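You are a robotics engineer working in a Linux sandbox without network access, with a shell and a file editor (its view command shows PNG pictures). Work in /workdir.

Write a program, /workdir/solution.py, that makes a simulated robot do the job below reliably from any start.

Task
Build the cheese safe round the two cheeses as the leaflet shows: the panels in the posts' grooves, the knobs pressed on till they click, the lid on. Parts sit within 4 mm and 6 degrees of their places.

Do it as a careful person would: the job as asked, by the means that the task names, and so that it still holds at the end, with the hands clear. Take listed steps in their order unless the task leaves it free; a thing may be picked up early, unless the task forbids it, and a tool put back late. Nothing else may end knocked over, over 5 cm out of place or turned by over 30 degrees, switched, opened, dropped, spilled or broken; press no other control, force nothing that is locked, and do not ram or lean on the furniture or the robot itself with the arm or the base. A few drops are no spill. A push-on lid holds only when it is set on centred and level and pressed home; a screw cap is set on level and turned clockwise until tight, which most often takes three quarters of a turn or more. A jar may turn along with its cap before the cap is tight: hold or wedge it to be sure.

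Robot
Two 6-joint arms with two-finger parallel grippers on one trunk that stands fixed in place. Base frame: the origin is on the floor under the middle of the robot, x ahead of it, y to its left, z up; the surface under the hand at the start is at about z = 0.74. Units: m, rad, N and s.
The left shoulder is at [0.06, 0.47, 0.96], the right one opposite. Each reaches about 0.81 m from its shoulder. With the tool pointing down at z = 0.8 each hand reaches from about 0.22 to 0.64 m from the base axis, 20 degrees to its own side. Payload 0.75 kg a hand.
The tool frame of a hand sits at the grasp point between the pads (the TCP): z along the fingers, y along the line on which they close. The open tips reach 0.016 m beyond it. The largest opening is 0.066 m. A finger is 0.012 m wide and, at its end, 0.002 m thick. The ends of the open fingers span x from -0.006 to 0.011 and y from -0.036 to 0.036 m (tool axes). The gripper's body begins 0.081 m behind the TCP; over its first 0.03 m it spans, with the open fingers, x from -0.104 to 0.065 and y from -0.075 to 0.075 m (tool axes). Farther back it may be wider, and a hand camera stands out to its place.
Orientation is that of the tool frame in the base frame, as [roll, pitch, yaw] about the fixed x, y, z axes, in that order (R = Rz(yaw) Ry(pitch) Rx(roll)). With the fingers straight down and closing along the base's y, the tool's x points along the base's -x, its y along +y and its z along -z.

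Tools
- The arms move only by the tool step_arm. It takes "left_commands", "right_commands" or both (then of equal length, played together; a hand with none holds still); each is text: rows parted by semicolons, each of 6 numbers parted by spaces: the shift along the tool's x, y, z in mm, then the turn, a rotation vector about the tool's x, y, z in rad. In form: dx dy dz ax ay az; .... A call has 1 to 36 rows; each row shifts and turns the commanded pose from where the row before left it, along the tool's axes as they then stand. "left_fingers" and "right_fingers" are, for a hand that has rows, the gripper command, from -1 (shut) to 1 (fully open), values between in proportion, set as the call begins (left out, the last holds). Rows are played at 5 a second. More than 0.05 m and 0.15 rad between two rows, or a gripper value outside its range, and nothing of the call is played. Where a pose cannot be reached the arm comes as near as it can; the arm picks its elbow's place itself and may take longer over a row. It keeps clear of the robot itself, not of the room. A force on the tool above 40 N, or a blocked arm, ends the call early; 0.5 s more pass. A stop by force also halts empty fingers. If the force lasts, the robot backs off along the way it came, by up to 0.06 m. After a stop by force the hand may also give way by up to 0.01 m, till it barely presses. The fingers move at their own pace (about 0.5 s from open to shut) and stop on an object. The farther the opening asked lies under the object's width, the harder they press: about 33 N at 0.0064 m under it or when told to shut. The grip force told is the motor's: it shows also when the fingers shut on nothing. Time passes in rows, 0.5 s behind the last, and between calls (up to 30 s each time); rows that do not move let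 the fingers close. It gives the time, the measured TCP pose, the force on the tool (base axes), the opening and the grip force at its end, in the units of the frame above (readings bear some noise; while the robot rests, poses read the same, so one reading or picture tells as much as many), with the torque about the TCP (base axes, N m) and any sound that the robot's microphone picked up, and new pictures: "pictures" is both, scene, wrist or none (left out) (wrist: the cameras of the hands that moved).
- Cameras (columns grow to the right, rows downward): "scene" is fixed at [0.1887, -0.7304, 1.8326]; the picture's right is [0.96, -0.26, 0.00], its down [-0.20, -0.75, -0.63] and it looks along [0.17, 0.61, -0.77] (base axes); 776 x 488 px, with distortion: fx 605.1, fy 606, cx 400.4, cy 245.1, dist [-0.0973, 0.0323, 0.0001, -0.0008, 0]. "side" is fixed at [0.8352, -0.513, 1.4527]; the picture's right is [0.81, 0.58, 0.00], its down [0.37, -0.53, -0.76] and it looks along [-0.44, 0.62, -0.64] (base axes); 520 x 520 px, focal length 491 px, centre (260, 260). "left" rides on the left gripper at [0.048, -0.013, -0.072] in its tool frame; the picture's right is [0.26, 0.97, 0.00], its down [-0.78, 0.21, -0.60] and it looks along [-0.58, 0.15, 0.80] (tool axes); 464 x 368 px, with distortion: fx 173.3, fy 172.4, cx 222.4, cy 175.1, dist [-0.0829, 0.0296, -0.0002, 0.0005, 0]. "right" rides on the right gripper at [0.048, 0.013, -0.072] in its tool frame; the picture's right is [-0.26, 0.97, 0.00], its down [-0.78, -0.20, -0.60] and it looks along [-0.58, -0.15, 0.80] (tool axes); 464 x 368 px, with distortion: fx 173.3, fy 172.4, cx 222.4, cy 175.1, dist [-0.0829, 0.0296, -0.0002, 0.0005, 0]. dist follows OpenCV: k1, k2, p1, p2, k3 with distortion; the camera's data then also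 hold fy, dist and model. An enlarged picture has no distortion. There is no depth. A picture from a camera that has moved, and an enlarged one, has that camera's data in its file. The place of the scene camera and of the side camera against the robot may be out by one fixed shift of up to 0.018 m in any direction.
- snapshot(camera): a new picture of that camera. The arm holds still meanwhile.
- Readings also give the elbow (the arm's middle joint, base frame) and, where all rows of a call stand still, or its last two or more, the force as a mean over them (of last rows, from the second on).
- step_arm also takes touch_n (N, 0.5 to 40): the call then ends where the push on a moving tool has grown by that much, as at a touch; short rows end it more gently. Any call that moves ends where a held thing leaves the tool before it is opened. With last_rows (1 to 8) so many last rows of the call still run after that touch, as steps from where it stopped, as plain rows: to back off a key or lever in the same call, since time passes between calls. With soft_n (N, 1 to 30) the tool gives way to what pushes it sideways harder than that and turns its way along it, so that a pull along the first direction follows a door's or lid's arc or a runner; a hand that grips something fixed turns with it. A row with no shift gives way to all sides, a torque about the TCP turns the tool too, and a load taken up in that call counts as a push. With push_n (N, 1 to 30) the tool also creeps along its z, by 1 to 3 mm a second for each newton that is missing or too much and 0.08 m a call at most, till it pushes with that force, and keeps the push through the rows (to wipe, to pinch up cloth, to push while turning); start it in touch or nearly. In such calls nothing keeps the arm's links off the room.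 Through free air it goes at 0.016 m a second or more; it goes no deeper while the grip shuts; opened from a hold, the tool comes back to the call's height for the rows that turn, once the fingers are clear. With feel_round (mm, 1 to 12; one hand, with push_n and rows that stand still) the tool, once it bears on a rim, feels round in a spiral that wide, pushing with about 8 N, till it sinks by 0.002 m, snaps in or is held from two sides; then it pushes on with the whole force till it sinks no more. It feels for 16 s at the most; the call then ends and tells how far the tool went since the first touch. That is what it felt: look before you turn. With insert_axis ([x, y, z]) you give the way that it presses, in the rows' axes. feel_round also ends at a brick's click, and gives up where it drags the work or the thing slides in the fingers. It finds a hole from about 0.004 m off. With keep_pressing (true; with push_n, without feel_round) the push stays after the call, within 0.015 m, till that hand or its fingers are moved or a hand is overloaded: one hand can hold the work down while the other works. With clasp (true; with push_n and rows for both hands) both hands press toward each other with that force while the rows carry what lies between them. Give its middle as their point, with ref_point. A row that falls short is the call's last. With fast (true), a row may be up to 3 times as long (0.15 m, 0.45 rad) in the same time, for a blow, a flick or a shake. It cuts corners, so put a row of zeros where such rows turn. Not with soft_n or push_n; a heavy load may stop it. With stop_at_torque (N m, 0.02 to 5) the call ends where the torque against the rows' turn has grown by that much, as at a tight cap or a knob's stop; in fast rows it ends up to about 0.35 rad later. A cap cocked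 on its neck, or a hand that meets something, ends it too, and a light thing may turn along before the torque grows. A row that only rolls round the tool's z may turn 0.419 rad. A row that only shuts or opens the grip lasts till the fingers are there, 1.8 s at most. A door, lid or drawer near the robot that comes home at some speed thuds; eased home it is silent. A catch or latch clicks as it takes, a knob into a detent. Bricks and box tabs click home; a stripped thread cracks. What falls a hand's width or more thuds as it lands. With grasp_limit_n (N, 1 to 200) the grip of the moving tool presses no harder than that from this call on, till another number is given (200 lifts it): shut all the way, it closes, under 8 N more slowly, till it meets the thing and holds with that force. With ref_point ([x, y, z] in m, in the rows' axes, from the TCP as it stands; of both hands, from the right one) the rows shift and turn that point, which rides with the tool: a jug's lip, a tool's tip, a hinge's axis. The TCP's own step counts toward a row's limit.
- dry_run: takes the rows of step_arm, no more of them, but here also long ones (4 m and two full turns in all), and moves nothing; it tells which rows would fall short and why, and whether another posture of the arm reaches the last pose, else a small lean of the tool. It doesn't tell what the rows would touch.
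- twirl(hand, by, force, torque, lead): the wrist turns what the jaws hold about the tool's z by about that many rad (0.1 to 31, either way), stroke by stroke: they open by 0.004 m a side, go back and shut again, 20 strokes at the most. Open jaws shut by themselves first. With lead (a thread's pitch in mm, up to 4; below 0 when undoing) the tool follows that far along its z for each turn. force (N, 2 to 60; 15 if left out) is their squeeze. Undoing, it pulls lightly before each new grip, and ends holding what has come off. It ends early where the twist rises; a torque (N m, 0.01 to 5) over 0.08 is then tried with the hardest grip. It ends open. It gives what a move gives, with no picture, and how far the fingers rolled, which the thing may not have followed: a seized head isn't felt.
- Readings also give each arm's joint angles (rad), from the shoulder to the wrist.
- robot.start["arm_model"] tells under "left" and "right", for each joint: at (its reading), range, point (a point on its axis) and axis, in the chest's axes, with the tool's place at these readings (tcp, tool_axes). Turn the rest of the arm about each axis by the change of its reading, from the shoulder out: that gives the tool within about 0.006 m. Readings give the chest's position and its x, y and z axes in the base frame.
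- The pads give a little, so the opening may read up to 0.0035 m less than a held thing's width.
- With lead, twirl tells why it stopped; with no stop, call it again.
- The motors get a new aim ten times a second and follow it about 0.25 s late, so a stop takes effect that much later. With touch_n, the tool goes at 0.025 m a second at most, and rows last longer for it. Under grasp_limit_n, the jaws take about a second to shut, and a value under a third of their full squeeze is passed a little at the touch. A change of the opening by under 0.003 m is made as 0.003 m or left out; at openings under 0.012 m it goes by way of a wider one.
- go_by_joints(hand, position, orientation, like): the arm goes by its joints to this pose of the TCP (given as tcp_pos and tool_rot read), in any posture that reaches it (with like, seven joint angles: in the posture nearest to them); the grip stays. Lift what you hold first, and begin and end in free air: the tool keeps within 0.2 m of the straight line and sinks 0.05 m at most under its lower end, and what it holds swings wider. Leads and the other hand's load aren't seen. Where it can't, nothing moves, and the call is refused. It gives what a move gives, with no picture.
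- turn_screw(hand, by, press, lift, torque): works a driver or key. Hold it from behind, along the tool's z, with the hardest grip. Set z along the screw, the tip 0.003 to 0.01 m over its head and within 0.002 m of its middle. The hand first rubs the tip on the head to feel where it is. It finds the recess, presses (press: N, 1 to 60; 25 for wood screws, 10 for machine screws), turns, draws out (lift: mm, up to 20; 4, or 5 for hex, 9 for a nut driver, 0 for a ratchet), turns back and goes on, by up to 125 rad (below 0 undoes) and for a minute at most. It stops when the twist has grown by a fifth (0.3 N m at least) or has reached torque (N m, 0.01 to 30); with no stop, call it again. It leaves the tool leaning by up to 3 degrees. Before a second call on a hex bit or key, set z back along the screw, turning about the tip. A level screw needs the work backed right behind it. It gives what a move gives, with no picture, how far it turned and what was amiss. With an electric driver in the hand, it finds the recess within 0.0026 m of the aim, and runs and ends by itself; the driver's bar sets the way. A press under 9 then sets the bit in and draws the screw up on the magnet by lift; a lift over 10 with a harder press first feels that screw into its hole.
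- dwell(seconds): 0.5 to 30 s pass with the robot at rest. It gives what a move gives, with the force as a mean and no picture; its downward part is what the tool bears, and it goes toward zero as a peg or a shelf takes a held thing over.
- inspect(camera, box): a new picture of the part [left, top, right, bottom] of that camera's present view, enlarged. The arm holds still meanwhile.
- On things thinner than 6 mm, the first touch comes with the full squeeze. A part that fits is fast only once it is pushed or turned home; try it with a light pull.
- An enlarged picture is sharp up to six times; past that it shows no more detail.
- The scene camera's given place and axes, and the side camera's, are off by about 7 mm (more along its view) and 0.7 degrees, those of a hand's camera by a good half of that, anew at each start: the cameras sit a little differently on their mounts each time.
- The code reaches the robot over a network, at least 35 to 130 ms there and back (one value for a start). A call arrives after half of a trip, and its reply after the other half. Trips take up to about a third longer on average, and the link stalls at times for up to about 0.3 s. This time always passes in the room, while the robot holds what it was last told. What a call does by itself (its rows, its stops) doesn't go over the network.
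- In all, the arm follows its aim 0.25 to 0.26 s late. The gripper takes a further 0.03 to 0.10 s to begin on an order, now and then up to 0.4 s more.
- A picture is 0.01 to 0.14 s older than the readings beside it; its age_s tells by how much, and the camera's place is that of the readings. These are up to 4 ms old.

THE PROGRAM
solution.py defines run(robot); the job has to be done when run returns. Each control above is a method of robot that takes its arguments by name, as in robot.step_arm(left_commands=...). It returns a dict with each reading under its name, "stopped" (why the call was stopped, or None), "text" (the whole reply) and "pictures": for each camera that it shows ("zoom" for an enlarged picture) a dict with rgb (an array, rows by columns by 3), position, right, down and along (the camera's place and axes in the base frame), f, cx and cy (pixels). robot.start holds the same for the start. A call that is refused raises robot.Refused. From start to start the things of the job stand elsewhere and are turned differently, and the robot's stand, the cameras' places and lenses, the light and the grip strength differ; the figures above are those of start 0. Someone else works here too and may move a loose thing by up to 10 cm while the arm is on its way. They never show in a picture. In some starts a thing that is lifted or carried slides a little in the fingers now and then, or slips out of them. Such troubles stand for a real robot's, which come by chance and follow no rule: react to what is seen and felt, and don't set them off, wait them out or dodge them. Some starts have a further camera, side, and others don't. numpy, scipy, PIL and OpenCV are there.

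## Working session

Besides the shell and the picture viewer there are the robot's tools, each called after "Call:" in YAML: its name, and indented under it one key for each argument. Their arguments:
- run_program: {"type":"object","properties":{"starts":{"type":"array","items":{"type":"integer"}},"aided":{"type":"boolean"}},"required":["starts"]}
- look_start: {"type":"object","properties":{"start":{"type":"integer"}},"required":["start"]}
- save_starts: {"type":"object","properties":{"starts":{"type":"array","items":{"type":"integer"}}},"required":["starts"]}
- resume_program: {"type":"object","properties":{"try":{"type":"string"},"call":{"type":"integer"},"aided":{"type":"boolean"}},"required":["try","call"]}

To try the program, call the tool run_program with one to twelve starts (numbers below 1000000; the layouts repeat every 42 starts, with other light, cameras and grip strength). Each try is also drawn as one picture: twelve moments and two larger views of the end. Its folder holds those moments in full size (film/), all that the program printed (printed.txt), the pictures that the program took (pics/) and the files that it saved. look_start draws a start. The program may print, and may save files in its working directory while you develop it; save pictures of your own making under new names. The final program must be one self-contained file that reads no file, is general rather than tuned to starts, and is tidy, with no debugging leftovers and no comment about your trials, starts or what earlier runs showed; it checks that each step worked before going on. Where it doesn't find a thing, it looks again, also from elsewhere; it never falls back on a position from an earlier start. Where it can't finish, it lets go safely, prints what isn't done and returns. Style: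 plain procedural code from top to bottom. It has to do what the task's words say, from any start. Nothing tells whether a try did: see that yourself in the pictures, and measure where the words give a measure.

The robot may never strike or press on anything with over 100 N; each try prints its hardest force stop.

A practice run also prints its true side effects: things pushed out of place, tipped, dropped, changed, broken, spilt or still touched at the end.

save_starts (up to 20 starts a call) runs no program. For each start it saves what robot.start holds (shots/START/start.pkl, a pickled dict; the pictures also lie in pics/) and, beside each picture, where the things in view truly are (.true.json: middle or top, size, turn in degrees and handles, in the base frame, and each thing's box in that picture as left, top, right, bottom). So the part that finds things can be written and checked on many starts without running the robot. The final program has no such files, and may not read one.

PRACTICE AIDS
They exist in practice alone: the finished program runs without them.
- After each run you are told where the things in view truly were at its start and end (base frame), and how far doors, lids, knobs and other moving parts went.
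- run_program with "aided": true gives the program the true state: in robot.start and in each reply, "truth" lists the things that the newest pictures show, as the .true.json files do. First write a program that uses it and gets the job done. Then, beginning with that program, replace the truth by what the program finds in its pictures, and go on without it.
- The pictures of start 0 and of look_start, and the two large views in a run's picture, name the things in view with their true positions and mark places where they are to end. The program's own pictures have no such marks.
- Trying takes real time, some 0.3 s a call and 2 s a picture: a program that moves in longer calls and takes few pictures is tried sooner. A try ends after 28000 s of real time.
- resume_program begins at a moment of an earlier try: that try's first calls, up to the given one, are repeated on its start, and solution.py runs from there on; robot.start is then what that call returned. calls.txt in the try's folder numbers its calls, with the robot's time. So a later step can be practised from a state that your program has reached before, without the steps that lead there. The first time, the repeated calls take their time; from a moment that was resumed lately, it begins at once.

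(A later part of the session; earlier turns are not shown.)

```bash
cd /workdir; cat dev/src/80_skills.py
```

```text
# ---------------------------------------------------------------- taking and setting

def holds(hand, thing):
    width = size_of(thing, 'width')
    return abs(ARM[hand]['width'] - width) < np.interp(width / MM, (6, 18, 30, 47), (2.9, 5, 5, 8)) * MM


def wiggle(hand):
    """Moves the tool's aim round in small level circles, keeping its push.  Tells whether it got through."""
    aim = ARM[hand]['aim']
    angles = np.arange(1, 17) * np.pi / 4
    ring = [joints_for(hand, shift(r * np.cos(a), r * np.sin(a)) @ tool_at(hand, aim), 0.1)
            for r, a in zip(np.minimum(angles, 4) * MM, angles)]
    return send(hand, [q for q in ring if q is not None] + [aim] * 2)


def lower(hand, T, step=7 * MM, give=3.5 * MM):
    """Moves the tool straight to T in short steps.  Gives how far short of T it was held up, or 0.

    A held thing that sticks is wiggled.
    """
    start = tool_at(hand)
    length = norm(T[:3, 3] - start[:3, 3])
    way, n = unit(T[:3, 3] - start[:3, 3]), int(length / step) + 1
    short = lambda: (T[:3, 3] - tool_at(hand)[:3, 3]) @ way
    for left in np.linspace(length, 0, n + 1)[1:]:
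        through = glide(hand, shift(*-left * way) @ T, 0.4 * length / n + 1e-4, learn=False)
        if through and short() > left + give and left > 0 and ARM[hand]['held']:
            through = wiggle(hand)
        if not through or short() > left + give:
            return max(short(), 1e-4)
    return 0.0


def approach(hand, thing, grasp):
    """Brings the open fingers round a thing, looking at it on the way."""
    held = holder_of(thing)
    anchor(hand, ARM[hand]['aim'])
    travel(hand, thing['pose'] @ grasp @ shift(z=-BACK), size_of(thing, 'opening'))
    for back in (0.022, 0.0):
        rest(hand)
        if back and not held:
            watch_table(hand)
        before = thing['pose']
        pictures = close_ups([hand], [thing])
        if not held and not thing['askew']:
            group = group_of(root_thing(thing))
            locate(group, hand, pictures + (close_ups([hand], group) if len(group) > 1 and back else []))
        if held or thing['on'] or thing['askew']:
            fit = fit_for_taking(thing, pictures, hand, grasp)
            if not plausible(fit):
                thing['lost'] = not held
                raise Trouble('the %s is not seen clearly' % thing['kind'])
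            set_pose(thing, fit['pose'])
        if norm((before @ grasp - thing['pose'] @ grasp)[:3, 3]) > 0.01:
            raise Moved('the %s has moved' % thing['kind'])
        T = thing['pose'] @ grasp
        if back:
            glide(hand, T @ shift(z=-back))
            settle(hand, T @ shift(z=-back), within=1.2 * MM)
        elif lower(hand, T, 0.012, 5.5 * MM):
            glide(hand, T @ shift(z=-BACK))
            thing['failed'].append(grasp)
            raise Trouble('the fingers met something at the %s' % thing['kind'])
    settle(hand, T, within=1.0 * MM, tries=3)


def close_on(hand, thing):
    rest(hand, 2, fingers=0.0)
    rest(hand, 2)
    if not holds(hand, thing):
        thing['failed'].append(inv(thing['pose']) @ tool_at(hand))
        let_go(hand, size_of(thing, 'opening'))
        raise Trouble('the grip on the %s failed' % thing['kind'])


def take_hold(hand, thing):
    ARM[hand].update(held=thing, grip=inv(tool_at(hand)) @ thing['pose'])
    thing.update(on=None, seated=False, askew=False, cramped=False)


def let_go(hand, opening):
    """Opens the fingers and draws them back."""
    ARM[hand].update(held=None, grip=None)
    rest(hand, 2, fingers=max(opening, ARM[hand]['width'] + 11 * MM))
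    withdraw(hand, -BACK * tool_at(hand)[:3, 2])


def check_hold(hand):
    """Lets the arm come to rest and makes sure that the hand still holds its thing."""
    thing = ARM[hand]['held']
    rest(hand)
    if ARM[hand]['width'] < 1.2 * MM:
        ARM[hand].update(held=None, grip=None)
        thing.update(lost=True, askew=True, pose=shift(z=TABLE - corners_of([thing])[:, 2].min()) @ thing['pose'])
        raise Trouble('the %s has slipped out of the hand' % thing['kind'])


def draw_clear(hand):
    """Makes sure that the hand holds its thing, and lifts it till it is clear of all others."""
    thing = ARM[hand]['held']
    check_hold(hand)
    for _ in range(8):
        if gap_between([thing], shapes_of(all_but([thing]))) < 4 * MM:
            withdraw(hand, (0, 0, 0.02), 0.005)
            check_hold(hand)


def pick(hand, thing, grasp):
    park(OTHER[hand])
    approach(hand, thing, grasp)
    close_on(hand, thing)
    before, start = dict(thing), tool_at(hand)
    take_hold(hand, thing)
    withdraw(hand, (0, 0, LIFT), 0.005)
    if before['on'] and tool_at(hand)[2, 3] < start[2, 3] + LIFT / 2:
        glide(hand, start, 0.005, learn=False)
        let_go(hand, size_of(thing, 'opening'))
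        thing.update(before, failed=thing['failed'] + [grasp])
        raise Trouble('the %s sticks' % thing['kind'])
    draw_clear(hand)
    measure_grip(hand, close_ups([hand] + fixed_cameras(), [thing]))


def best_goal(hand, places, rise):
    """Of the held thing's poses in these places, the cost of the one that suits the grip best, and that pose."""
    thing, goals = ARM[hand]['held'], [(np.inf, None)]
    for eased, extra in ((False, 0), (True, 2)):
        stance = stance_of(hand, thing, rise, eased=eased)
        goals += [(extra + stance(T @ inv(ARM[hand]['grip'])), T) for T in like_poses(thing, places)]
    return min(goals, key=lambda goal: goal[0])


def set_into(hand, holder, seats, rise, entry):
    """Sets the held thing into the one of the holder's seats that suits the grip best, and lets go.  Gives the seat.

    The thing is brought rise above it, where all large corrections are made, and starts to enter it entry above it.
    """
    thing = ARM[hand]['held']
    goal = best_goal(hand, seats, rise)[1]
    if goal is None:
        raise Trouble('the %s cannot be set in with this grip' % thing['kind'])
    seat = inv(holder['pose']) @ goal
    tool = lambda height: shift(z=height) @ holder['pose'] @ seat @ inv(ARM[hand]['grip'])
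    ends = lambda: apply(ARM[hand]['grip'], size_of(thing, 'ends'))

    def look():
        check_hold(hand)
        there = [thing, new_thing(thing['kind'], holder['pose'] @ seat)] if rise < 0.1 else [thing]
        pictures = close_ups([hand] + fixed_cameras(), there, 0.015)
        measure_grip(hand, pictures)
        locate(group_of(holder), hand, pictures + close_ups([hand], group_of(holder)))

    height = rise
    travel(hand, tool(height))
    for _ in range(6):
        look()
        if norm(apply(tool_at(hand), ends()) - apply(tool(height), ends())).max() > 5.5 * MM:
            height = rise
            draw_clear(hand)
        elif height == rise:
            height = entry + 4 * MM
        else:
            settle(hand, tool(height), ends())
            if lower(hand, tool(0)) < (5 if thing['kind'] == 'knob' else 3) * MM:
                check_hold(hand)
                thing.update(pose=holder['pose'] @ seat, on=holder)
                let_go(hand, size_of(thing, 'opening'))
                return seat
        glide(hand, tool(height), 0.005)
        settle(hand, tool(height), ends(), 1.2 * MM)
    glide(hand, tool(rise), 0.005)
    raise Trouble('the %s does not go into its place' % thing['kind'])


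def sits_right(thing, T):
    miss = untwist(inv(T) @ thing['pose'] @ pose(rz(yaw_of(inv(thing['pose']) @ T) * (thing['kind'] in ROUND))))
    return norm(miss[:2]) < 2.8 * MM and abs(miss[2]) < 3.2 * MM and norm(miss[3:]) < 0.09


def check_seat(hand, thing, seat):
    """Measures a part that has been let go and notes it as seated if it sits right."""
    base = THINGS[0]
    thing['seated'] = False
    rest(hand)
    pictures = close_ups([hand] + fixed_cameras(), [thing], 0.015)
    locate(group_of(base), hand, pictures + close_ups([hand], group_of(base)))
    along = 0.3 * MM if thing['kind'] == 'panel' else 3 * MM
    on_ring = [(x, y, 3 * MM, 15 * y, -15 * x, 0) for x, y, _ in circle(5, 0, n=6) * MM if thing['kind'] == 'saucer']
    fit = fit_freely(thing, pictures, hand, thing['pose'], [along, 3 * MM, 3 * MM] + [0.05] * 3, on_ring, 0.85)
    thing.update(pose=fit['pose'], lost=not plausible(fit))
    if thing['lost'] or not sits_right(thing, base['pose'] @ seat):
        raise Trouble('the %s does not sit right' % thing['kind'])
    aside = (fit['pose'] - base['pose'] @ seat)[:2, 3] * (thing['kind'] in ('saucer', 'cheese'))
    thing.update(pose=shift(*aside) @ base['pose'] @ seat, on=base, seated=True, askew=False, shaken=False)


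def clicked():
    return 'snap' in LINK['heard'] or 'click' in LINK['heard']


def plan_press(hand, knob):
    """The cost of the most upright tool pose with the shut fingertips on a knob, that pose, and their point of touch.

    A tool that has to lean does so sideways, so that the fingertips' long edge stays level.
    """
    top, stance = apply(knob['pose'], np.array([0, 0, 23 * MM])), stance_of(hand, knob, LIFT, eased=True)
    heading, options = np.arctan2(*(top - SHOULDER[hand])[1::-1]), []
    for tilt, side in [(0, 0)] + list(itertools.product(np.radians((0, 4, 8, 12, 17, 23, 30, 38, 46)), (1, -1))):
        R = downward((0, 0, 0), heading, tilt)[:3, :3] @ rz(side * np.pi / 2)
        tip = np.array([2.5, -2 * np.clip(R[2, 1] / 0.1, -1, 1), 16]) * MM
        T = pose(R, top - R @ tip)
        options.append((stance(T) + 3 * tilt, T, tip))
    return min(options, key=lambda option: option[0])


def press_home(hand, knob, T, tip):
    """Presses a knob straight down with the shut fingertips, harder step by step, till it clicks."""
    travel(hand, shift(z=0.015) @ T, 0.0)
    glide(hand, shift(z=5 * MM) @ T, 0.004)
    settle(hand, shift(z=5 * MM) @ T, tip[None])
    glide(hand, T, 0.003, learn=False)
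    points, axes, tool = joint_axes(hand, ARM[hand]['q'])
    q, levers = ARM[hand]['q'], np.cross(axes, apply(tool, tip) - points)
    forth, back = friction_lag(hand, q, 1), friction_lag(hand, q, -1)
    start, aside = q + (forth + back) / 2 - (forth - back) / 2 * np.clip(levers[:, 2] / 0.02, -1, 1), np.zeros(2)
    springs = inv(levers[:, :2].T @ (levers[:, :2] / STIFFNESS[:, None]))
    for force in range(3, 60, 3):
        aim = start + levers @ np.r_[aside, -force] / STIFFNESS
        if not send(hand, [aim] * 2) or clicked() or LINK['reply'][hand + '_contact_force'][2] > 36:
            break
        aside += 0.6 * springs @ np.clip((apply(T, tip) - apply(tool_at(hand), tip))[:2], -2 * MM, 2 * MM)
    withdraw(hand, (0, 0, 0.035))
    rest(hand, 2, fingers=size_of(knob, 'opening'))


def table_goal(hand, T):
    """Like best_goal for a place on the table; it lies a little higher where the fingers reach below the thing."""
    for height in (0, 3 * MM, 7 * MM):
        cost, goal = best_goal(hand, [shift(z=height) @ T], LIFT)
        if goal is not None:
            break
    return cost, goal


def lay_down(hand, T):
    """Lowers the held thing, in the attitude and at the place of T, till it or the hand meets the table, and lets go."""
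    thing = ARM[hand]['held']

    def tool(height):
        P = T @ inv(ARM[hand]['grip'])
        lowest = apply(P, hand_points(size_of(thing, 'opening'), thing, ARM[hand]['grip']))[:, 2].min()
        return shift(z=TABLE + height - lowest) @ P

    travel(hand, tool(LIFT))
    check_hold(hand)
    measure_grip(hand, close_ups([hand] + fixed_cameras(), [thing]))
    watch_table(hand)
    glide(hand, tool(8 * MM), 0.006)
    if thing['kind'] == 'post':
        settle(hand, tool(8 * MM), apply(ARM[hand]['grip'], SHAPE['post']['corners']))
    if lower(hand, tool(-1 * MM), 5 * MM) > 8 * MM:
        withdraw(hand, (0, 0, LIFT))
        raise Trouble('the %s met something on its way down' % thing['kind'])
    check_hold(hand)
    T = shift(*(middle_of(thing) - middle_of(dict(thing, pose=T)))[:2]) @ T
    thing.update(pose=shift(z=TABLE - corners_of([dict(thing, pose=T)])[:, 2].min()) @ T, askew=lean_of(T) > 0.06 or bool(thing['home']))
    let_go(hand, size_of(thing, 'opening'))
    rest(hand)
    if not thing['askew']:
        locate([thing], hand, close_ups([hand], [thing]))


def set_down(hand, T):
    """Stands the held thing on the table at T, turned as suits the grip."""
    T = table_goal(hand, T)[1]
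    if T is None:
        raise Trouble('the %s cannot be set down with this grip' % ARM[hand]['held']['kind'])
    lay_down(hand, T)


def hand_over(giver, thing, second, meeting):
    taker = OTHER[giver]
    travel(giver, meeting @ inv(ARM[giver]['grip']))
    check_hold(giver)
    measure_grip(giver, close_ups([giver] + fixed_cameras(), [thing]))
    approach(taker, thing, second)
    close_on(taker, thing)
    take_hold(taker, thing)
    let_go(giver, size_of(thing, 'opening'))
    park(giver)
    check_hold(taker)
    measure_grip(taker, close_ups([taker] + fixed_cameras(), [thing]))


def slide(hand, thing, grasp, site):
    """Draws the base or a rack over the table to the site, holding it or a thing that stands in it."""
    root = root_thing(thing)
    park(OTHER[hand])
    approach(hand, thing, grasp)
    close_on(hand, thing)
    grip, group = inv(tool_at(hand)) @ resting_pose(root), group_of(root)
    glide(hand, site @ inv(grip), 0.005, learn=False)
    T = tool_at(hand) @ grip
    move_things(group, pose(rz(yaw_of(T)), (*T[:2, 3], TABLE)) @ inv(root['pose']))
    glide(hand, tool_at(hand) @ shift(z=-0.5 * MM), learn=False)
    let_go(hand, size_of(thing, 'opening'))
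    rest(hand)
    locate(group, hand, close_ups([hand] + fixed_cameras(), group))
```

```bash
cd /workdir; cat dev/src/90_job.py dev/src/95_run.py; ps aux | grep t69 | head -3; tail -5 dev/o69.txt
```

```text
# ---------------------------------------------------------------- the job

def inspect_posts():
    """Finds which way the grooves of the posts in the rack face."""
    for post in loose('post'):
        if not post['turned']:
            park('right')
            top = apply(post['pose'], np.array([0, 0, 0.116]))
            travel('left', gaze(top + unit((SHOULDER['left'] - top) * (1, 1, 0)) * 0.02 + (0, 0, 0.17), top, 'left', 0.0))
            rest('left')
            group = group_of(root_thing(post))
            locate(group, 'left', close_ups(['left'], group))
            pictures = close_ups(['left'], [post])
            set_pose(post, fit_freely(post, pictures, 'left', post['pose'], [2 * MM] * 3 + [0.02, 0.02, 0.08])['pose'])
            post['turned'] = turn_to_grooves(post, pictures) > 3


def lasting(thing, site):
    """What stands round a thing once the safe is up at the site."""
    return shapes_of([t for t in all_but([thing]) if t['on'] is None and t['kind'] not in ('base', 'frame', 'cheese', 'saucer')]) + [(WHOLE_SAFE, site)]


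def shut_in(thing, site):
    return thing['kind'] == 'knob' and taking_cost(thing, lasting(thing, site)) > 2.5


def passing_places():
    """The room that has to stay free for passing the cheeses from the right hand to the left."""
    among = shapes_of([t for t in THINGS if t['kind'] not in ROUND + ('base', 'frame')])
    among += shapes_of([t for t in loose('knob') if plan_carry('left', t, among=among)[0] > 2.5])
    spots = [plan_set_down('right', t, among=among)[2] for t in loose('cheese') if plan_carry('left', t, among=among)[0] > 2.5]
    return [(PASSING_PLACE, spot) for spot in spots if spot is not None]


def move_aside(thing, keep_off, site):
    """Stands a thing where it is out of the way and can be taken again."""
    later = lasting(thing, site) if thing['kind'] == 'knob' else None
    for hand in HANDS:
        _, grasp, spot = plan_set_down(hand, thing, keep_off=keep_off, later=later)
        if grasp is not None:
            pick(hand, thing, grasp)
            return set_down(hand, spot)
    raise Trouble('the %s cannot be moved aside' % thing['kind'])


def empty_saucers():
    filled = [t['pose'][:3, 3] for t in THINGS if t['kind'] == 'cheese' and not holder_of(t)]
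    return [t for t in THINGS if t['kind'] == 'saucer' and t['seated'] and all(norm(t['pose'][:3, 3] - p) > 0.03 for p in filled)]


def look_over(thing):
    """Looks closely whether a part in the safe sits right."""
    seats = like_poses(thing, [THINGS[0]['pose'] @ seat for seat in SEATS[thing['kind']]])
    seat = min(seats, key=lambda T: norm(untwist(inv(T) @ thing['pose']) * np.repeat([1, 0.02], 3)))
    hand = nearer_hand(middle_of(thing))
    look_at(hand, middle_of(thing), 0.15)
    check_seat(hand, thing, inv(THINGS[0]['pose']) @ seat)


def move_base(keep_off):
    """Slides the base towards the left arm, after moving the frame and whatever else is in the way."""
    base, frame = THINGS[0], loose('frame')[0]
    cost, way, spot = plan_site(base, frame, keep_off, 0.009)
    if cost > 7:
        cost, way, spot = min((cost - 1, way, spot), plan_site(base, frame, keep_off, 0.002, (-0.3, 0.3)), key=lambda plan: plan[0])
    if not way:
        raise Trouble('there is no site for the base')
    small, keep_off = [t for kind in ROUND for t in loose(kind)], keep_off + swept(way, 0.004) + [(SHAPE['frame'], spot)]
    if spot is not frame['pose']:
        for thing in [t for t in small if gap_between([t], keep_off[-1:]) < 0.012]:
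            move_aside(thing, keep_off, way[-1])
        grasp = plan_carry('left', frame, [spot], LIFT)[1]
        if grasp is None:
            raise Trouble('the frame cannot be moved aside')
        pick('left', frame, grasp)
        set_down('left', spot)
    for thing in small:
        if (brushes(outline_of([thing]), way) or shut_in(thing, way[-1])) and taking_cost(thing) < 3:
            move_aside(thing, keep_off, way[-1])
    for site in way[1:]:
        for saucer in empty_saucers():
            saucer['shaken'] = True
        slide('left', base, plan_slide(base, site), site)


def draw_rack_away(kind):
    """Draws a rack a little way off from a part that it shuts in.  Where that is no help, the part counts as cramped."""
    _, rack, site, room, blocking = min((plan_rack_shift(t) for t in loose(kind)), key=lambda plan: plan[0])
    if rack is None:
        for thing in loose(kind):
            thing['cramped'] = True
        raise Trouble('no way to bring a %s into place' % kind)
    for thing in blocking:
        move_aside(thing, room + passing_places(), THINGS[0]['pose'])
    rack.setdefault('own place', resting_pose(rack))
    slide(*plan_rack_slide(rack, site)[1:], site)


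def draw_racks_back(kind):
    """Brings racks that were drawn away back to their own places, once they shut in no part there."""
    for rack in [t for t in THINGS if 'own place' in t and displacement(t, t['own place']) > 0.025]:
        group, site = group_of(rack), rack['own place']
        moved = [dict(t, pose=site @ inv(rack['pose']) @ t['pose']) for t in group]
        free = all(taking_cost(t, shapes_of(all_but(group + [t]) + moved)) < 4 for t in loose(kind) if not t['on'])
        if free and gap_between(moved, shapes_of(all_but(group))) > 5 * MM:
            cost, *how = plan_rack_slide(rack, site)
            if cost < np.inf:
                slide(*how, site)


def make_room(kind):
    """Moves the base where the seats for the saucers, or after them those for all other parts, are out of reach."""
    base = THINGS[0]
    draw_racks_back(kind)
    if kind == 'saucer' and any(taking_cost(dict(loose(kind)[0], pose=T, on=base), hands=['left']) > 2.5 for T in free_seats(kind)):
        move_base(passing_places())
    if kind in ('cheese', 'post', 'panel') and (LINK['site'] is None or displacement(base, LINK['site']) > 0.03):
        keep_off = passing_places()
        for _ in range(2):
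            if reach_cost(base['pose']) > 4 or base['pose'][1, 3] < LINK['middle'] + 0.12:
                move_base(keep_off)
        for knob in loose('knob'):
            if (shut_in(knob, base['pose']) or gap_between([knob], keep_off) < 0) and taking_cost(knob) < np.inf:
                move_aside(knob, keep_off, base['pose'])
        LINK['site'] = base['pose']
    for saucer in empty_saucers():
        if saucer['shaken']:
            look_over(saucer)


def fetch(kind):
    """Gets a part into a hand that can set it into a free seat, if need be by way of the other hand.  Gives the hand."""
    seats = free_seats(kind)
    if kind == 'post':
        inspect_posts()
    (cost, grasp), hand, thing = cheapest((plan_carry(hand, t, seats), hand, t) for hand in HANDS for t in loose(kind))
    if kind == 'panel' and cost > 1.5:
        (other, first, second, meeting), panel = cheapest((plan_panel_feed(t, seats), t) for t in loose(kind))
        if other + 0.7 < cost:
            pick('right', panel, first)
            hand_over('right', panel, second, meeting)
            return 'left'
    elif kind != 'post' and cost > 2.5:
        (other, first, spot), giver, part = cheapest((plan_set_down(giver, t, seats), giver, t) for t in loose(kind) for giver in HANDS)
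        if other + 1 < cost:
            pick(giver, part, first)
            set_down(giver, spot)
            hand, thing = 'left', part
            cost, grasp = plan_carry(hand, thing, seats)
    if grasp is None:
        draw_rack_away(kind)
        return fetch(kind)
    pick(hand, thing, grasp)
    return hand


def put_in(hand):
    """Sets the held part into its place in the safe and checks it."""
    thing = ARM[hand]['held']
    LINK['heard'] = ''
    seat = set_into(hand, THINGS[0], free_seats(thing['kind']), size_of(thing, 'rise'), size_of(thing, 'entry'))
    thing['clicked'] = clicked()
    check_seat(hand, thing, seat)


def silent_knobs():
    return [t for t in THINGS if t['kind'] == 'knob' and t['seated'] and not t['clicked']]


def press_on(knob):
    """Presses a knob that sits on its peg, and checks it."""
    knob['presses'] += 1
    seat = inv(THINGS[0]['pose']) @ knob['pose']
    (cost, T, tip), hand = cheapest((plan_press(hand, knob), hand) for hand in HANDS)
    if cost == np.inf:
        raise Trouble('a knob cannot be reached for pressing')
    park(OTHER[hand])
    LINK['heard'] = ''
    try:
        press_home(hand, knob, T, tip)
    finally:
        knob['clicked'] = clicked()
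    check_seat(hand, knob, seat)


def recover(kind, again):
    """Sorts things out after a step has failed.

    If again is true, a held part is kept if it can go straight in, and one that sits in its place is only checked.
    """
    for hand in HANDS:
        if ARM[hand]['held']:
            draw_clear(hand)
    take_stock(list(CAMERA))
    for saucer in empty_saucers():
        saucer['shaken'] |= not again
    for _ in range(16):
        hand, lost, askew = loaded_hand(), [t for t in THINGS if t['lost']], [t for t in THINGS if t['askew']]
        placed = [t for t in loose(kind) if again and any(sits_right(t, T) for T in like_poses(t, free_seats(kind)))]
        if hand:
            thing = ARM[hand]['held']
            in_order = again and thing['kind'] == kind and not lost + askew and (kind != 'post' or thing['turned'])
            if in_order and best_goal(hand, free_seats(kind), size_of(thing, 'rise'))[0] < np.inf:
                return
            put_away(hand)
        elif lost:
            find_again(lost[0])
        elif placed:
            look_over(placed[0])
        elif askew:
            pick_up_fallen(askew[0])
        else:
            return
    raise Trouble('things do not get sorted out')


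def knobs_to_press():
    return [knob for knob in silent_knobs() if knob['presses'] < 4]


def next_kind():
    """The kind of part whose turn it is by the leaflet, or None when all is done."""
    return next((kind for kind in SEATS if loose(kind) or kind == 'knob' and knobs_to_press()), None)


def build():
    """Brings the parts into their places one by one, sorting things out and trying again where a step fails."""
    failures = 0
    while next_kind():
        try:
            if failures:
                recover(next_kind(), failures < 3)
            if loaded_hand():
                put_in(loaded_hand())
            elif knobs_to_press():
                press_on(knobs_to_press()[0])
            elif next_kind():
                make_room(next_kind())
                put_in(fetch(next_kind()))
            failures = 0
        except Exception as trouble:
            failures += 1
            if failures > 8:
                raise
            print('Trying again: %s.' % trouble)


def get_ready():
    """Calibrates the arms and finds the parts, starting afresh where that fails."""
    for attempt in (1, 2, 3):
        try:
            return survey(*calibrate(attempt))
        except Exception as trouble:
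            THINGS.clear()
            if attempt == 3:
                raise
            print('Trying again: %s.' % trouble)


def stand_clear(hand):
    """Puts down whatever the hand still holds, as gently as it can, and takes the arm out of the way."""
    if ARM[hand]['held']:
        try:
            put_away(hand)
        except Exception:
            thing = ARM[hand]['held']
            if thing:
                glide(hand, shift(z=TABLE - corners_of([thing])[:, 2].min()) @ tool_at(hand), 0.004, touch_n=12)
                let_go(hand, size_of(thing, 'opening'))
    park(hand)


def left_to_do():
    undone = []
    for kind, seats in SEATS.items():
        missing = len(seats) - sum(t['kind'] == kind and t['seated'] for t in THINGS)
        undone += ['%d of %d %ss not in place' % (missing, len(seats), kind)] * (missing > 0)
    silent = len(silent_knobs())
    return undone + ['%d knobs have not clicked' % silent] * (silent > 0)


def run(robot):
    try:
        set_up(robot)
        get_ready()
        build()
    except Exception as trouble:
        print('Giving up: %s.' % trouble)
    for hand in HANDS:
        try:
            stand_clear(hand)
        except Exception as trouble:
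            print('The %s arm could not stand clear: %s.' % (hand, trouble))
    undone = left_to_do()
    print('Not done: %s.' % '; '.join(undone) if undone else 'The cheese safe is built.')
agent     9760  0.0  0.1   5260  4108 ?        S    00:37   0:00 sh -c seq 1 110 | xargs -n 1 -P 1 timeout 900 python t69.py
agent     9765  0.0  0.0   3528  2396 ?        S    00:37   0:00 xargs -n 1 -P 1 timeout 900 python t69.py
agent    10967  0.0  0.0   7696  3288 ?        S    01:33   0:00 timeout 900 python t69.py 22
17 029_start189:125 Lsa34(0.4) M(0.34,0.39) [saucer.] Lsa34(1.2) Lfr0>T slide15(0.59,0.32) Lfr0>T slide0(0.57,0.46) slide0(0.50,0.49) Lkn0>T M(0.55,-0.40) [cheese.] Rch15>T Lch0 M(0.53,-0.41) [cheese.] Rch15>T Lch0 Lpo0 Lpo0 Lpo0 Lpo0 Rpa55>H15 Rpa55>H15 Rpa55>H15 Rpa55>H15(0.3) Lfr0 Lkn0 Lkn0 M(0.36,-0.11) [knob.] Lkn30 Rkn15>T Lkn0 Rli15>T Lli15 551s
18 024_start22:125 Lsa17(0.2) Lsa22(0.5) Lfr0>T slide0(0.49,0.31) M(0.39,-0.39) [cheese.] Rch0>T M(0.38,0.02) [cheese.] Lch0 Rch0>T Lch0 Lpo0 Lpo0 Lpo0 Lpo0(0.5) Rpa55>H15 Rpa55>H15 Rpa55>H15 Rpa55>H15(0.6) Lfr0 Lkn0 Lkn15 Lkn15 Lkn30 Rli15>T Lli0 68s
19 024_start23:125 Lsa17 Lsa17 Lfr0>T M(0.46,0.33) [knob.] Lkn0>T slide0(0.47,0.35) Lkn0>T Rch15>T Lch0 Rch15>T Lch0 Lpo0 Lpo0 Lpo0 Lpo0 Lpa22 Lpa22 Rpa55>H15 Lpa30(0.4) Lfr0 M(0.55,0.19) [knob.] Lkn0 Lkn0 Lkn0 Lkn30 Rli30>T Lli0 82s
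20 025_start24:124 Lsa17 Lsa17 Lfr0>T M(0.61,0.24) [knob.] Lkn15>T slide0(0.49,0.32) Lkn0>T Rch22>T Lch0 M(0.47,-0.23) [cheese.] Rch22>T Lch0 Lpo0 Lpo0 Lpo0 Lpo0 Lpa15 Lpa15 Lpa22 Lpa30(0.7) Lfr0 Lkn0 Lkn0 M(0.40,0.58) [knob.] Lkn0 M(0.36,-0.19) [knob.] Rkn15>T Lkn15 M(0.63,-0.18) [lid.] M(0.56,-0.23) [lid.] Rli30>T Lli0 103s
21 025_start25:125 Lsa17 Lsa22(0.2) Lkn0>T M(0.52,0.28) [frame.] Lfr0>T slide0(0.48,0.06) slide0(0.52,0.32) Lkn0>T Rch0>T Lch0 M(0.66,-0.36) [cheese.] Rch15>T Lch0 Lpo0 Lpo0 Lpo0 Lpo15(0.3) Rpa55>H15 Rpa55>H15 Rpa55>H15 Lpa36(0.8) Lfr0 M(0.49,0.13) [knob.] Lkn0 Lkn0 Lkn0 Lkn42 Rli15>T Lli0 69s
```

```bash
cd /workdir; cat dev/src/50_motion.py; cat dev/t77.py; cat dev/ov.sh
```

```text
# ---------------------------------------------------------------- moving

PARK = {'left': downward((0.22, 0.56, 1.08), 0.3), 'right': downward((0.22, -0.56, 1.08), -0.3)}


def friction_lag(hand, q, way):
    """How far the command has to lead each joint that moves the given way (1 or -1)."""
    load = abs(weight_torque(hand, q)[1])
    ahead = np.array([0.003, 0.008 - 0.0017 * load, 0.004, 0.004, 0.004, 0.004]) + ARM[hand]['lag'][0]
    back = np.array([-0.003, -0.014 - 0.0037 * load, -0.011, -0.004, -0.004, -0.004]) + ARM[hand]['lag'][1]
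    return np.where(way > 0, ahead, back)


def send(hand, aims, fingers=None, **options):
    """Commands a series of joint aims, one row each.  Tells whether they were all played."""
    arm, rows = ARM[hand], []
    last = arm['command']
    for aim in aims:
        T = links(hand, aim)[2]
        whole = untwist(inv(last) @ T)
        n = int(max(norm(whole[:3]) / 0.048, norm(whole[3:]) / 0.145)) + 1
        rows += [between(last, T, (k + 1) / n) for k in range(n)]
        last = T
    if fingers is not None:
        options[hand + '_fingers'] = float(np.clip(2 * fingers / OPENING - 1, -1, 1))
    for first in range(0, len(rows), 36):
        poses = [arm['command']] + rows[first:first + 36]
        steps = [untwist(inv(A) @ B) for A, B in zip(poses, poses[1:])]
        options[hand + '_commands'] = ';'.join('%.4f %.4f %.4f %.6f %.6f %.6f' % (*s[:3] / MM, *s[3:]) for s in steps)
        reply = take_readings(LINK['robot'].step_arm(**options))
        if reply['stopped'] or 'out of reach' in reply['text']:
            arm.update(command=read_tool(reply, hand), aim=arm['q'], stopped=(reply['stopped'] or 'out of reach').split(';')[0])
            anchor(hand, arm['q'] + (friction_lag(hand, arm['q'], 1) + friction_lag(hand, arm['q'], -1)) / 2)
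            return False
        arm['command'] = poses[-1]
    arm['aim'] = aims[-1]
    return True


def anchor(hand, q):
    """Goes by joints to q; after that the robot's commanded pose is known exactly."""
    T = links(hand, q)[2]
    angles = Rotation.from_matrix(T[:3, :3]).as_euler('xyz')
    try:
        reply = take_readings(LINK['robot'].go_by_joints(
            hand=hand, position=T[:3, 3].tolist(), orientation=angles.tolist(), like=np.insert(q, 2, 0).tolist()))
    except LINK['robot'].Refused:
        return
    ARM[hand].update(command=read_tool(reply, hand) if reply['stopped'] else T, aim=ARM[hand]['q'] if reply['stopped'] else q)


def follow(hand, path, learn=True, **options):
    """Moves through joint vectors, one a row, leading each joint by its friction.  Tells whether it got through."""
    arm = ARM[hand]
    start = mark = arm['q']
    aim, way, aims = arm['aim'], np.zeros(6), []
    for q in path:
        moves = np.abs(q - mark) > 0.0008
        way = np.where(moves, np.sign(q - mark), way)
        lag = friction_lag(hand, q, way)
        if len(path) == 1:
            lag = way * np.maximum(way * lag - 0.0015, way * (aim - mark))
        aim, mark = np.where(moves, q + lag, aim), np.where(moves, q, mark)
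        aims.append(aim)
    if not send(hand, aims + [aim], **options):
        return False
    if learn:
        surplus = np.clip(aim - arm['q'] - friction_lag(hand, arm['q'], way), -0.008, 0.008)
        for side, sign in enumerate((1, -1)):
            arm['lag'][side] += 0.3 * surplus * ((way == sign) & (np.abs(arm['q'] - start) > 0.004))
        arm['lag'] = np.clip(arm['lag'], -0.012, 0.012)
    return True


def rest(hand, rows=1, **options):
    return send(hand, [ARM[hand]['aim']] * rows, **options)


def travel_of(hand, a, b):
    """Roughly how far the hand and what it holds sweep between two joint vectors."""
    return float(norm((a - b) * (0.5, 0.55, 0.45, 0.25, 0.3, 0.17)))


def straight(hand, A, B, step):
    """Joint vectors along the straight line from one tool pose to another, or None if it leaves the reach."""
    whole = untwist(inv(A) @ B)
    n = int(max(norm(whole[:3]), 0.2 * norm(whole[3:])) / step) + 1
    path = [joints_for(hand, between(A, B, (k + 1) / n), 0.08) for k in range(n)]
    return None if any(q is None for q in path) else path


def glide(hand, T, step=0.012, **options):
    """Moves the tool straight to T.  Tells whether it got through without a stop."""
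    path = straight(hand, tool_at(hand), T, step)
    if path is None:
        raise Trouble('a straight move is out of reach')
    return follow(hand, path, **options)


def withdraw(hand, way, step=0.008):
    """Shifts the tool away from its work.  Where that leaves the reach, its back leans towards the shoulder meanwhile."""
    T = tool_at(hand)
    axis = unit(np.cross((0, 0, 1), SHOULDER[hand] - T[:3, 3]))
    for lean in (0, 0.05, 0.1, 0.2, 0.3):
        path = straight(hand, T, pose(Rotation.from_rotvec(lean * axis).as_matrix() @ T[:3, :3], T[:3, 3] + way), step)
        if path:
            return follow(hand, path)
    raise Trouble('the %s hand cannot draw back' % hand)


def settle(hand, T, points=np.zeros((1, 3)), within=0.8 * MM, tries=5):
    """Nudges the joints till the given points of the tool frame lie where they do with the tool at T."""
    for _ in range(tries):
        miss = (apply(tool_at(hand), points) - apply(T, points)) * (1, 1, 0.6)
        if norm(miss).max() < within or not glide(hand, T):
            return


# ---------------------------------------------------------------- keeping clear

def obstacles(hand):
    """The solids that a hand has to keep clear of."""
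    things = [t for t in THINGS if t is not ARM[hand]['held']]
    return solids(shapes_of(things) + list(ROOM.values()) + arm_shapes(OTHER[hand]))


def hand_points(width, load=None, grip=None):
    """Skin points in the tool frame: of the hand at this opening, and of a thing held at the pose grip."""
    items = finger_shapes(np.eye(4), width) + [(PALM, np.eye(4))]
    if load is not None:
        items.append((SHAPE[load['kind']], grip))
    return np.concatenate([apply(T, shape['points']) for shape, T in items])


def room_at(hand, q, points, scene):
    forearm = apply(links(hand, q)[1], FOREARM['points'])
    return min(clearance(apply(tool_at(hand, q), points), scene), clearance(forearm, scene))


def find_route(hand, goal, width, wish=0.022):
    """Joint vectors to pass on straight joint moves that lead to goal, if possible wish clear of everything."""
    arm, scene = ARM[hand], obstacles(hand)
    points = hand_points(width, arm['held'], arm['grip'])
    ends = [(q, room_at(hand, q, points, scene)) for q in (arm['q'], goal)]

    def clear(a, b):
        n = int(travel_of(hand, a, b) / 0.015) + 1
        for share in sorted(np.arange(1, n + 1) / n, key=lambda s: (s * 7.3) % 1):
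            q = a + (b - a) * share
            need = min([wish] + [room - 0.003 + 0.15 * max(0, travel_of(hand, q, end) - 0.04) for end, room in ends])
            if room_at(hand, q, points, scene) < need:
                return False
        return True

    if clear(arm['q'], goal):
        return [goal]
    trees, random = ([[arm['q']]], [[goal]]), np.random.default_rng(0)
    for attempt in range(260):
        own, other = trees[attempt % 2], trees[1 - attempt % 2]
        branch = own[random.integers(len(own))] if attempt > 60 else own[0]
        T = tool_at(hand, branch[-1])
        step = random.uniform((-0.03, -0.03, 0.01), (0.03, 0.03, min(0.18, 0.025 + 0.005 * attempt)))
        step += unit((SHOULDER[hand] - T[:3, 3]) * (1, 1, 0)) * random.uniform(-0.02, 0.12) * (attempt > 14)
        q = joints_for(hand, shift(*step) @ T if attempt % 10 < 8 else T @ shift(z=-random.uniform(0.02, 0.08)))
        if q is None or not clear(branch[-1], q):
            continue
        own.append(branch + [q])
        for match in sorted(other, key=lambda b: travel_of(hand, q, b[-1]) - 3 * tool_at(hand, b[-1])[2, 3])[:2]:
            if clear(q, match[-1]):
                route = own[-1] + match[::-1]
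                return (route[::-1] if attempt % 2 else route)[1:]
    if wish > 0.01:
        return find_route(hand, goal, width, 0.008)
    raise Trouble('no free way for the %s arm' % hand)


def travel(hand, T, fingers=None):
    """Takes the tool through free air to T, setting off and arriving gently."""
    arm, goal = ARM[hand], joints_for(hand, T, 0.08)
    if goal is None:
        raise Trouble('out of reach for the %s arm' % hand)
    route = np.array([arm['q']] + find_route(hand, goal, max(arm['width'], fingers or 0)))
    marks = np.r_[0, np.cumsum([travel_of(hand, a, b) + 1e-9 for a, b in zip(route, route[1:])])]
    path, done = [], 0.0
    while done < marks[-1]:
        done += min(0.024 if arm['held'] else 0.034, 0.006 + 0.6 * done, 0.005 + 0.45 * (marks[-1] - done))
        path.append(np.array([np.interp(done, marks, column) for column in route.T]))
    if not follow(hand, path, fingers=fingers):
        raise Trouble('the %s arm was stopped: %s' % (hand, arm['stopped']))
    if norm(untwist(inv(T) @ tool_at(hand)) * (1, 1, 1, 0.2, 0.2, 0.2)) > 0.03:
        anchor(hand, arm['q'])
        raise Trouble('the %s arm did not arrive' % hand)


def park(hand):
    if norm(tool_at(hand)[:3, 3] - PARK[hand][:3, 3]) > 0.05:
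        travel(hand, PARK[hand])
# cheese placing: where aimed, where the hand had it on letting go, where measured (world xy, mm from the nominal seat)
from ld import *
for d in sorted(sum([glob.glob('/workdir/runs/'+a) for a in sys.argv[1:]],[])):
    run=d.split('/')[-1]; D=load(run); ck(run); S=[e for e in D if e['tag']=='step']; TH={e['pic']['id']:e for e in D if e['tag']=='pic' and e['pic']}
    for i,e in enumerate(D):
        if e['tag']=='fit' and e['items'][0][0]=='cheese' and list(e['spread'])==[3*MM]*3+[0.05]*3:
            b=[x for x in D[:i] if x['tag']=='fit' and x['items'][0][0]=='base'][-1]; B=b['res']['motion']@b['items'][0][1]
            C=e['res']['motion']@e['items'][0][1]; seat=min((T for T in SEATS['cheese']),key=lambda T:norm((B@T-C)[:3,3]))
            st=[x for x in S if x['call']<e['call'] and x['hand']==e['gauge']]; k=max(k for k,x in enumerate(st) if x['w']<0.05); last=st[k]
            g=[x for x in D if x['tag']=='fit' and x['items'][0][0]=='cheese' and x['call']<last['call']][-1]; b0=[x for x in D if x['tag']=='fit' and x['items'][0][0]=='base' and x['call']<last['call']][-1]; B0=b0['res']['motion']@b0['items'][0][1]
            h=e['gauge']; grip=inv(tool_at(h,g['pics'][0]['q']))@g['res']['motion']@g['items'][0][1]; P=tool_at(h,last['q'])@grip
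            sa=min((t['pose'] for t in TH[g['pics'][0]['id']]['things'] if t['kind']=='saucer'),key=lambda T:norm((T-C)[:3,3])); Bs=TH[g['pics'][0]['id']]['things'][0]['pose']
            f=lambda v:'(%4.1f %4.1f %4.1f)'%tuple(v*1000)
            print(run[-3:],e['call'],'saucer',f((sa-Bs@seat)[:3,3]),'held',f((P-B0@seat)[:3,3]),'lean %2.0f'%(1000*lean_of(P)),'spring',f((tool_at(h,st[k+1]['q'])-tool_at(h,last['q']))[:3,3]),'seen',f((C-B@seat)[:3,3]),'mid',f(((C-B@seat)@shift(z=.022))[:3,3]),'m%.2f'%e['res']['match'])
#!/bin/bash
# ov.sh RUN... : overview of troubles
for r in "$@"; do for d in /workdir/runs/$r; do echo "== ${d##*/}"; grep -h "PRINT\|STOCK\|FOUND\|TESTDROP\|make_out\| ! " $d/log.txt | grep -v "heard: snap$\|test drop\|has slipped out\|PRINT.*was stopped" | sed 's/Trying again: //; s/; the commanded.*//; s/  */ /g' | awk '{k=$0; sub(/^ *[0-9]+ +[0-9]+/,"",k); print}' | cut -c1-${W:-150} | head -${N:-25}; done; done
```

```bash
cd /workdir/dev; timeout 550 python t77.py '034_*' 2>&1 | tail -30; cat src/70_plan.py | head -70
```

```text
232 431 saucer (-0.4  0.4 -5.0) held ( 1.2  0.1  0.8) lean 11 spring (-1.0  0.6 -2.1) seen ( 0.9  0.0  2.9) mid ( 0.5  0.5  2.8) m0.84
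232 513 saucer ( 0.4  0.1 -5.0) held ( 0.8  0.1  0.9) lean  4 spring (-0.9 -1.1 -1.9) seen ( 1.0 -0.1  2.4) mid ( 1.2  0.0  2.4) m0.84
236 464 saucer ( 0.9 -0.5 -5.0) held ( 2.0 -0.2  3.0) lean  5 spring ( 0.2 -0.0  0.0) seen ( 2.5  0.1  2.8) mid ( 2.3  0.1  2.8) m0.80
236 545 saucer (-2.7 -0.2 -5.0) held (-1.3  0.4  0.5) lean  3 spring (-0.2  0.5 -0.1) seen (-2.2 -0.4  1.8) mid (-2.4  0.2  1.8) m0.74
237 433 saucer (-1.6  0.2 -5.0) held (-0.4  0.0  1.7) lean  5 spring ( 0.8  0.4 -0.6) seen (-0.3 -0.2  1.5) mid ( 0.0  0.3  1.5) m0.83
237 568 saucer (-1.7  0.2 -5.0) held ( 0.4 -0.2  1.4) lean  4 spring (-1.0 -0.6 -0.8) seen (-0.5 -0.5  2.0) mid (-0.1 -0.1  2.0) m0.81
238 413 saucer (-0.2  1.2 -5.0) held ( 2.0  0.7  1.4) lean  7 spring (-1.1  0.6 -3.1) seen ( 2.3  1.5  1.2) mid ( 2.0  1.0  1.2) m0.82
238 500 saucer (-2.1  0.5 -5.0) held ( 1.3 -1.4  1.6) lean  5 spring ( 0.9  0.1 -0.3) seen ( 1.4 -2.4  2.1) mid ( 1.5 -1.9  2.1) m0.83
238 548 saucer (-2.1  0.5 -5.0) held (-2.3  0.9  1.7) lean  3 spring (-0.7  0.2 -2.6) seen (-2.9 -0.9  2.0) mid (-2.8 -0.1  2.0) m0.79
239 515 saucer (-1.7 -0.2 -5.0) held (-1.2 -0.1  0.7) lean  3 spring ( 0.0  0.0  0.0) seen (-1.5 -1.9  1.5) mid (-1.5 -1.0  1.4) m0.84
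239 606 saucer (-2.4 -0.0 -5.0) held ( 0.4 -0.1  1.1) lean  2 spring (-1.0  0.5  0.3) seen (-1.0  0.2  1.9) mid (-0.6  0.1  1.9) m0.84
240 510 saucer ( 0.5 -0.5 -5.0) held (-0.4 -0.1  1.5) lean  2 spring (-0.0  0.0 -0.1) seen (-0.6 -1.2  1.6) mid (-0.6 -0.6  1.5) m0.79
240 595 saucer (-2.1  0.3 -5.0) held (-0.5 -0.4  1.8) lean  5 spring (-2.0  1.2 -5.7) seen (-1.5 -0.6  2.1) mid (-1.3 -0.7  2.1) m0.79
241 558 saucer ( 0.7  0.1 -5.0) held (-0.0 -1.0  0.7) lean  1 spring (-0.6  0.3 -1.9) seen ( 0.5 -1.7  1.4) mid ( 0.1 -1.1  1.4) m0.85
241 647 saucer (-2.4  0.3 -5.0) held (-1.3 -0.6  1.3) lean  1 spring ( 0.3 -0.2 -2.1) seen (-2.0 -1.2  2.2) mid (-1.8 -0.9  2.2) m0.84
242 443 saucer (-2.4 -0.2 -5.0) held (-0.2 -0.9  1.2) lean  6 spring (-0.2  0.4 -2.9) seen (-0.2 -2.4  2.0) mid (-0.2 -1.3  2.0) m0.86
242 529 saucer ( 0.2  0.1 -5.0) held ( 0.7  0.5  0.6) lean  2 spring (-0.7 -0.2 -1.6) seen ( 0.9 -0.9  1.3) mid ( 0.6 -0.0  1.3) m0.84
243 497 saucer (-1.6  0.8 -5.0) held (-0.5  0.3  1.5) lean  2 spring (-0.9  0.3 -2.7) seen (-1.5  0.2  2.0) mid (-1.5  0.2  2.0) m0.82
243 584 saucer (-0.7  0.9 -5.0) held ( 2.2  0.5  1.0) lean  8 spring (-0.6  0.6 -1.7) seen ( 2.1  0.6  2.3) mid ( 2.0  0.9  2.3) m0.79
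244 416 saucer ( 0.0 -0.5 -5.0) held (-0.6 -0.3  1.2) lean  6 spring (-0.2 -0.7 -0.2) seen (-0.8 -0.8  1.5) mid (-0.6 -0.6  1.5) m0.81
244 516 saucer (-1.7  0.7 -5.0) held ( 0.4  2.4  1.7) lean  3 spring (-0.0  0.0 -0.1) seen (-0.2  1.7  2.2) mid (-0.2  2.0  2.2) m0.81
# ---------------------------------------------------------------- planning grasps
# Per kind, in mm: where the pads take it, how many like ways round it can be taken, its width there, the opening
# to come with, how far above its seat it starts to enter it, how high it is brought, and the points that enter.

PAD = shift(x=2.5 * MM, z=6 * MM)
BACK, LIFT = 0.05, 0.034
TILTS = [(a, 0) for a in (0, 15, -15, 30, -30, 42, -42, 52)] + [(a, 0.2) for a in (8, 22, 36, 47, 60)]
HANDLING = dict(
    base=dict(at=(0, 88.2, 23), ways=4, width=23, opening=40, entry=0, rise=3),
    saucer=dict(at=(0, 33.2, 19.5), ways=18, width=3.6, opening=15, entry=4, rise=34, ends=circle(30, 0, n=4)),
    cheese=dict(at=(0, 0, 31), ways=18, width=47.5, opening=66, entry=0, rise=38, ends=circle(22, 0, n=4)),
    post=dict(at=(0, 0, 100), ways=4, width=25.5, opening=40, entry=17, rise=34, ends=square(10, -17)),
    panel=dict(at=(0, 0, 106), ways=2, width=6, opening=22, entry=116, rise=152, ends=square(78, 0, half_y=3)),
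    frame=dict(at=(0, 85, 12.5), ways=4, width=29.5, opening=46, entry=23, rise=40, ends=square(85, 0)),
    knob=dict(at=(0, 0, 16.5), ways=18, width=21, opening=38, entry=11, rise=30, ends=circle(8, 0, n=4)),
    lid=dict(at=(0, 0, 29), ways=16, width=24, opening=42, entry=8, rise=42, ends=square(68, 0)))
SYMMETRY = dict(base=1, saucer=18, cheese=18, post=1, panel=2, frame=4, knob=18, lid=4)


def upturned(thing):
    """Whether it is a saucer that lies upside down; that is taken across its foot."""
    return thing['kind'] == 'saucer' and thing['askew'] and thing['pose'][2, 2] < -0.8


def size_of(thing, key):
    sizes = {**HANDLING[thing['kind']], **(dict(width=59.5, opening=66) if upturned(thing) else {})}
    if thing['cramped']:
        sizes['opening'] = min(sizes['opening'], sizes['width'] + 8)
    return sizes[key] * MM


def cheapest(options):
    """The option whose plan (its first item) costs least."""
    return min(options, key=lambda option: option[0][0])


def turns(n):
    return [pose(rz(2 * np.pi * k / n)) for k in range(n)]


@functools.cache
def grasps_of(kind):
    """Tool poses in a thing's own frame for taking it, each with its cost: the plain and upright ones are cheapest."""
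    how, grasps = HANDLING[kind], []
    at = pose(rx(-0.29 if kind == 'saucer' else 0), np.array(how['at']) * MM)
    ways = [(turn, 0) for turn in turns(how['ways'])]
    if how['ways'] > 4:
        ways += [(turn @ pose(rz(np.pi / how['ways'])), 0.3) for turn, _ in ways]
    if kind in ('panel', 'base'):
        ways += [(turn @ shift(x=x), 0.3) for turn, _ in ways for x in (-0.025, 0.025)]
    for (degrees, odd), (turn, extra) in itertools.product(TILTS, ways):
        tilt = np.radians(degrees)
        grasps += [(turn @ at @ downward((0, 0, 0), yaw, tilt) @ inv(PAD), 1.6 * tilt ** 2 + 0.15 * (tilt < 0) + odd + extra)
                   for yaw in ((0, np.pi) if how['at'][1] else (0,))]
    if kind in ('knob', 'cheese', 'post'):
        grasps += [(shift(z=1.5 * MM) @ grasp @ shift(z=-6 * MM), cost + 0.8) for grasp, cost in grasps if grasp[2, 2] > -0.8]
    return clear_of_thing(kind, grasps)


def clear_of_thing(kind, grasps):
    """Those of the grasps in which the open hand does not touch the thing, the cheapest first."""
    points, own = hand_points(HANDLING[kind]['opening'] * MM), solids([(SHAPE[kind], np.eye(4))])
    return sorted((pair for pair in grasps if clearance(apply(pair[0], points), own) > 1.5 * MM), key=lambda pair: pair[1])


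def strain(q):
    """How unwelcome a posture is: stretched out, near a joint's end or with the forearm rolled far."""
    over = np.array([0.8 - q[2], 0.55 - q[4], abs(q[3]) - 1.0, abs(q[5]) - 2.3, q[2] - 2.35, q[1] - 0.9])
    beyond = max(0, (q - JOINT_HIGH).max(), (JOINT_LOW - q).max())
    return float(np.maximum(over, 0) @ (2.5, 2, 0.4, 0.7, 1, 1) + 0.03 * abs(q[5]) + 14 * beyond ** 0.5)
```

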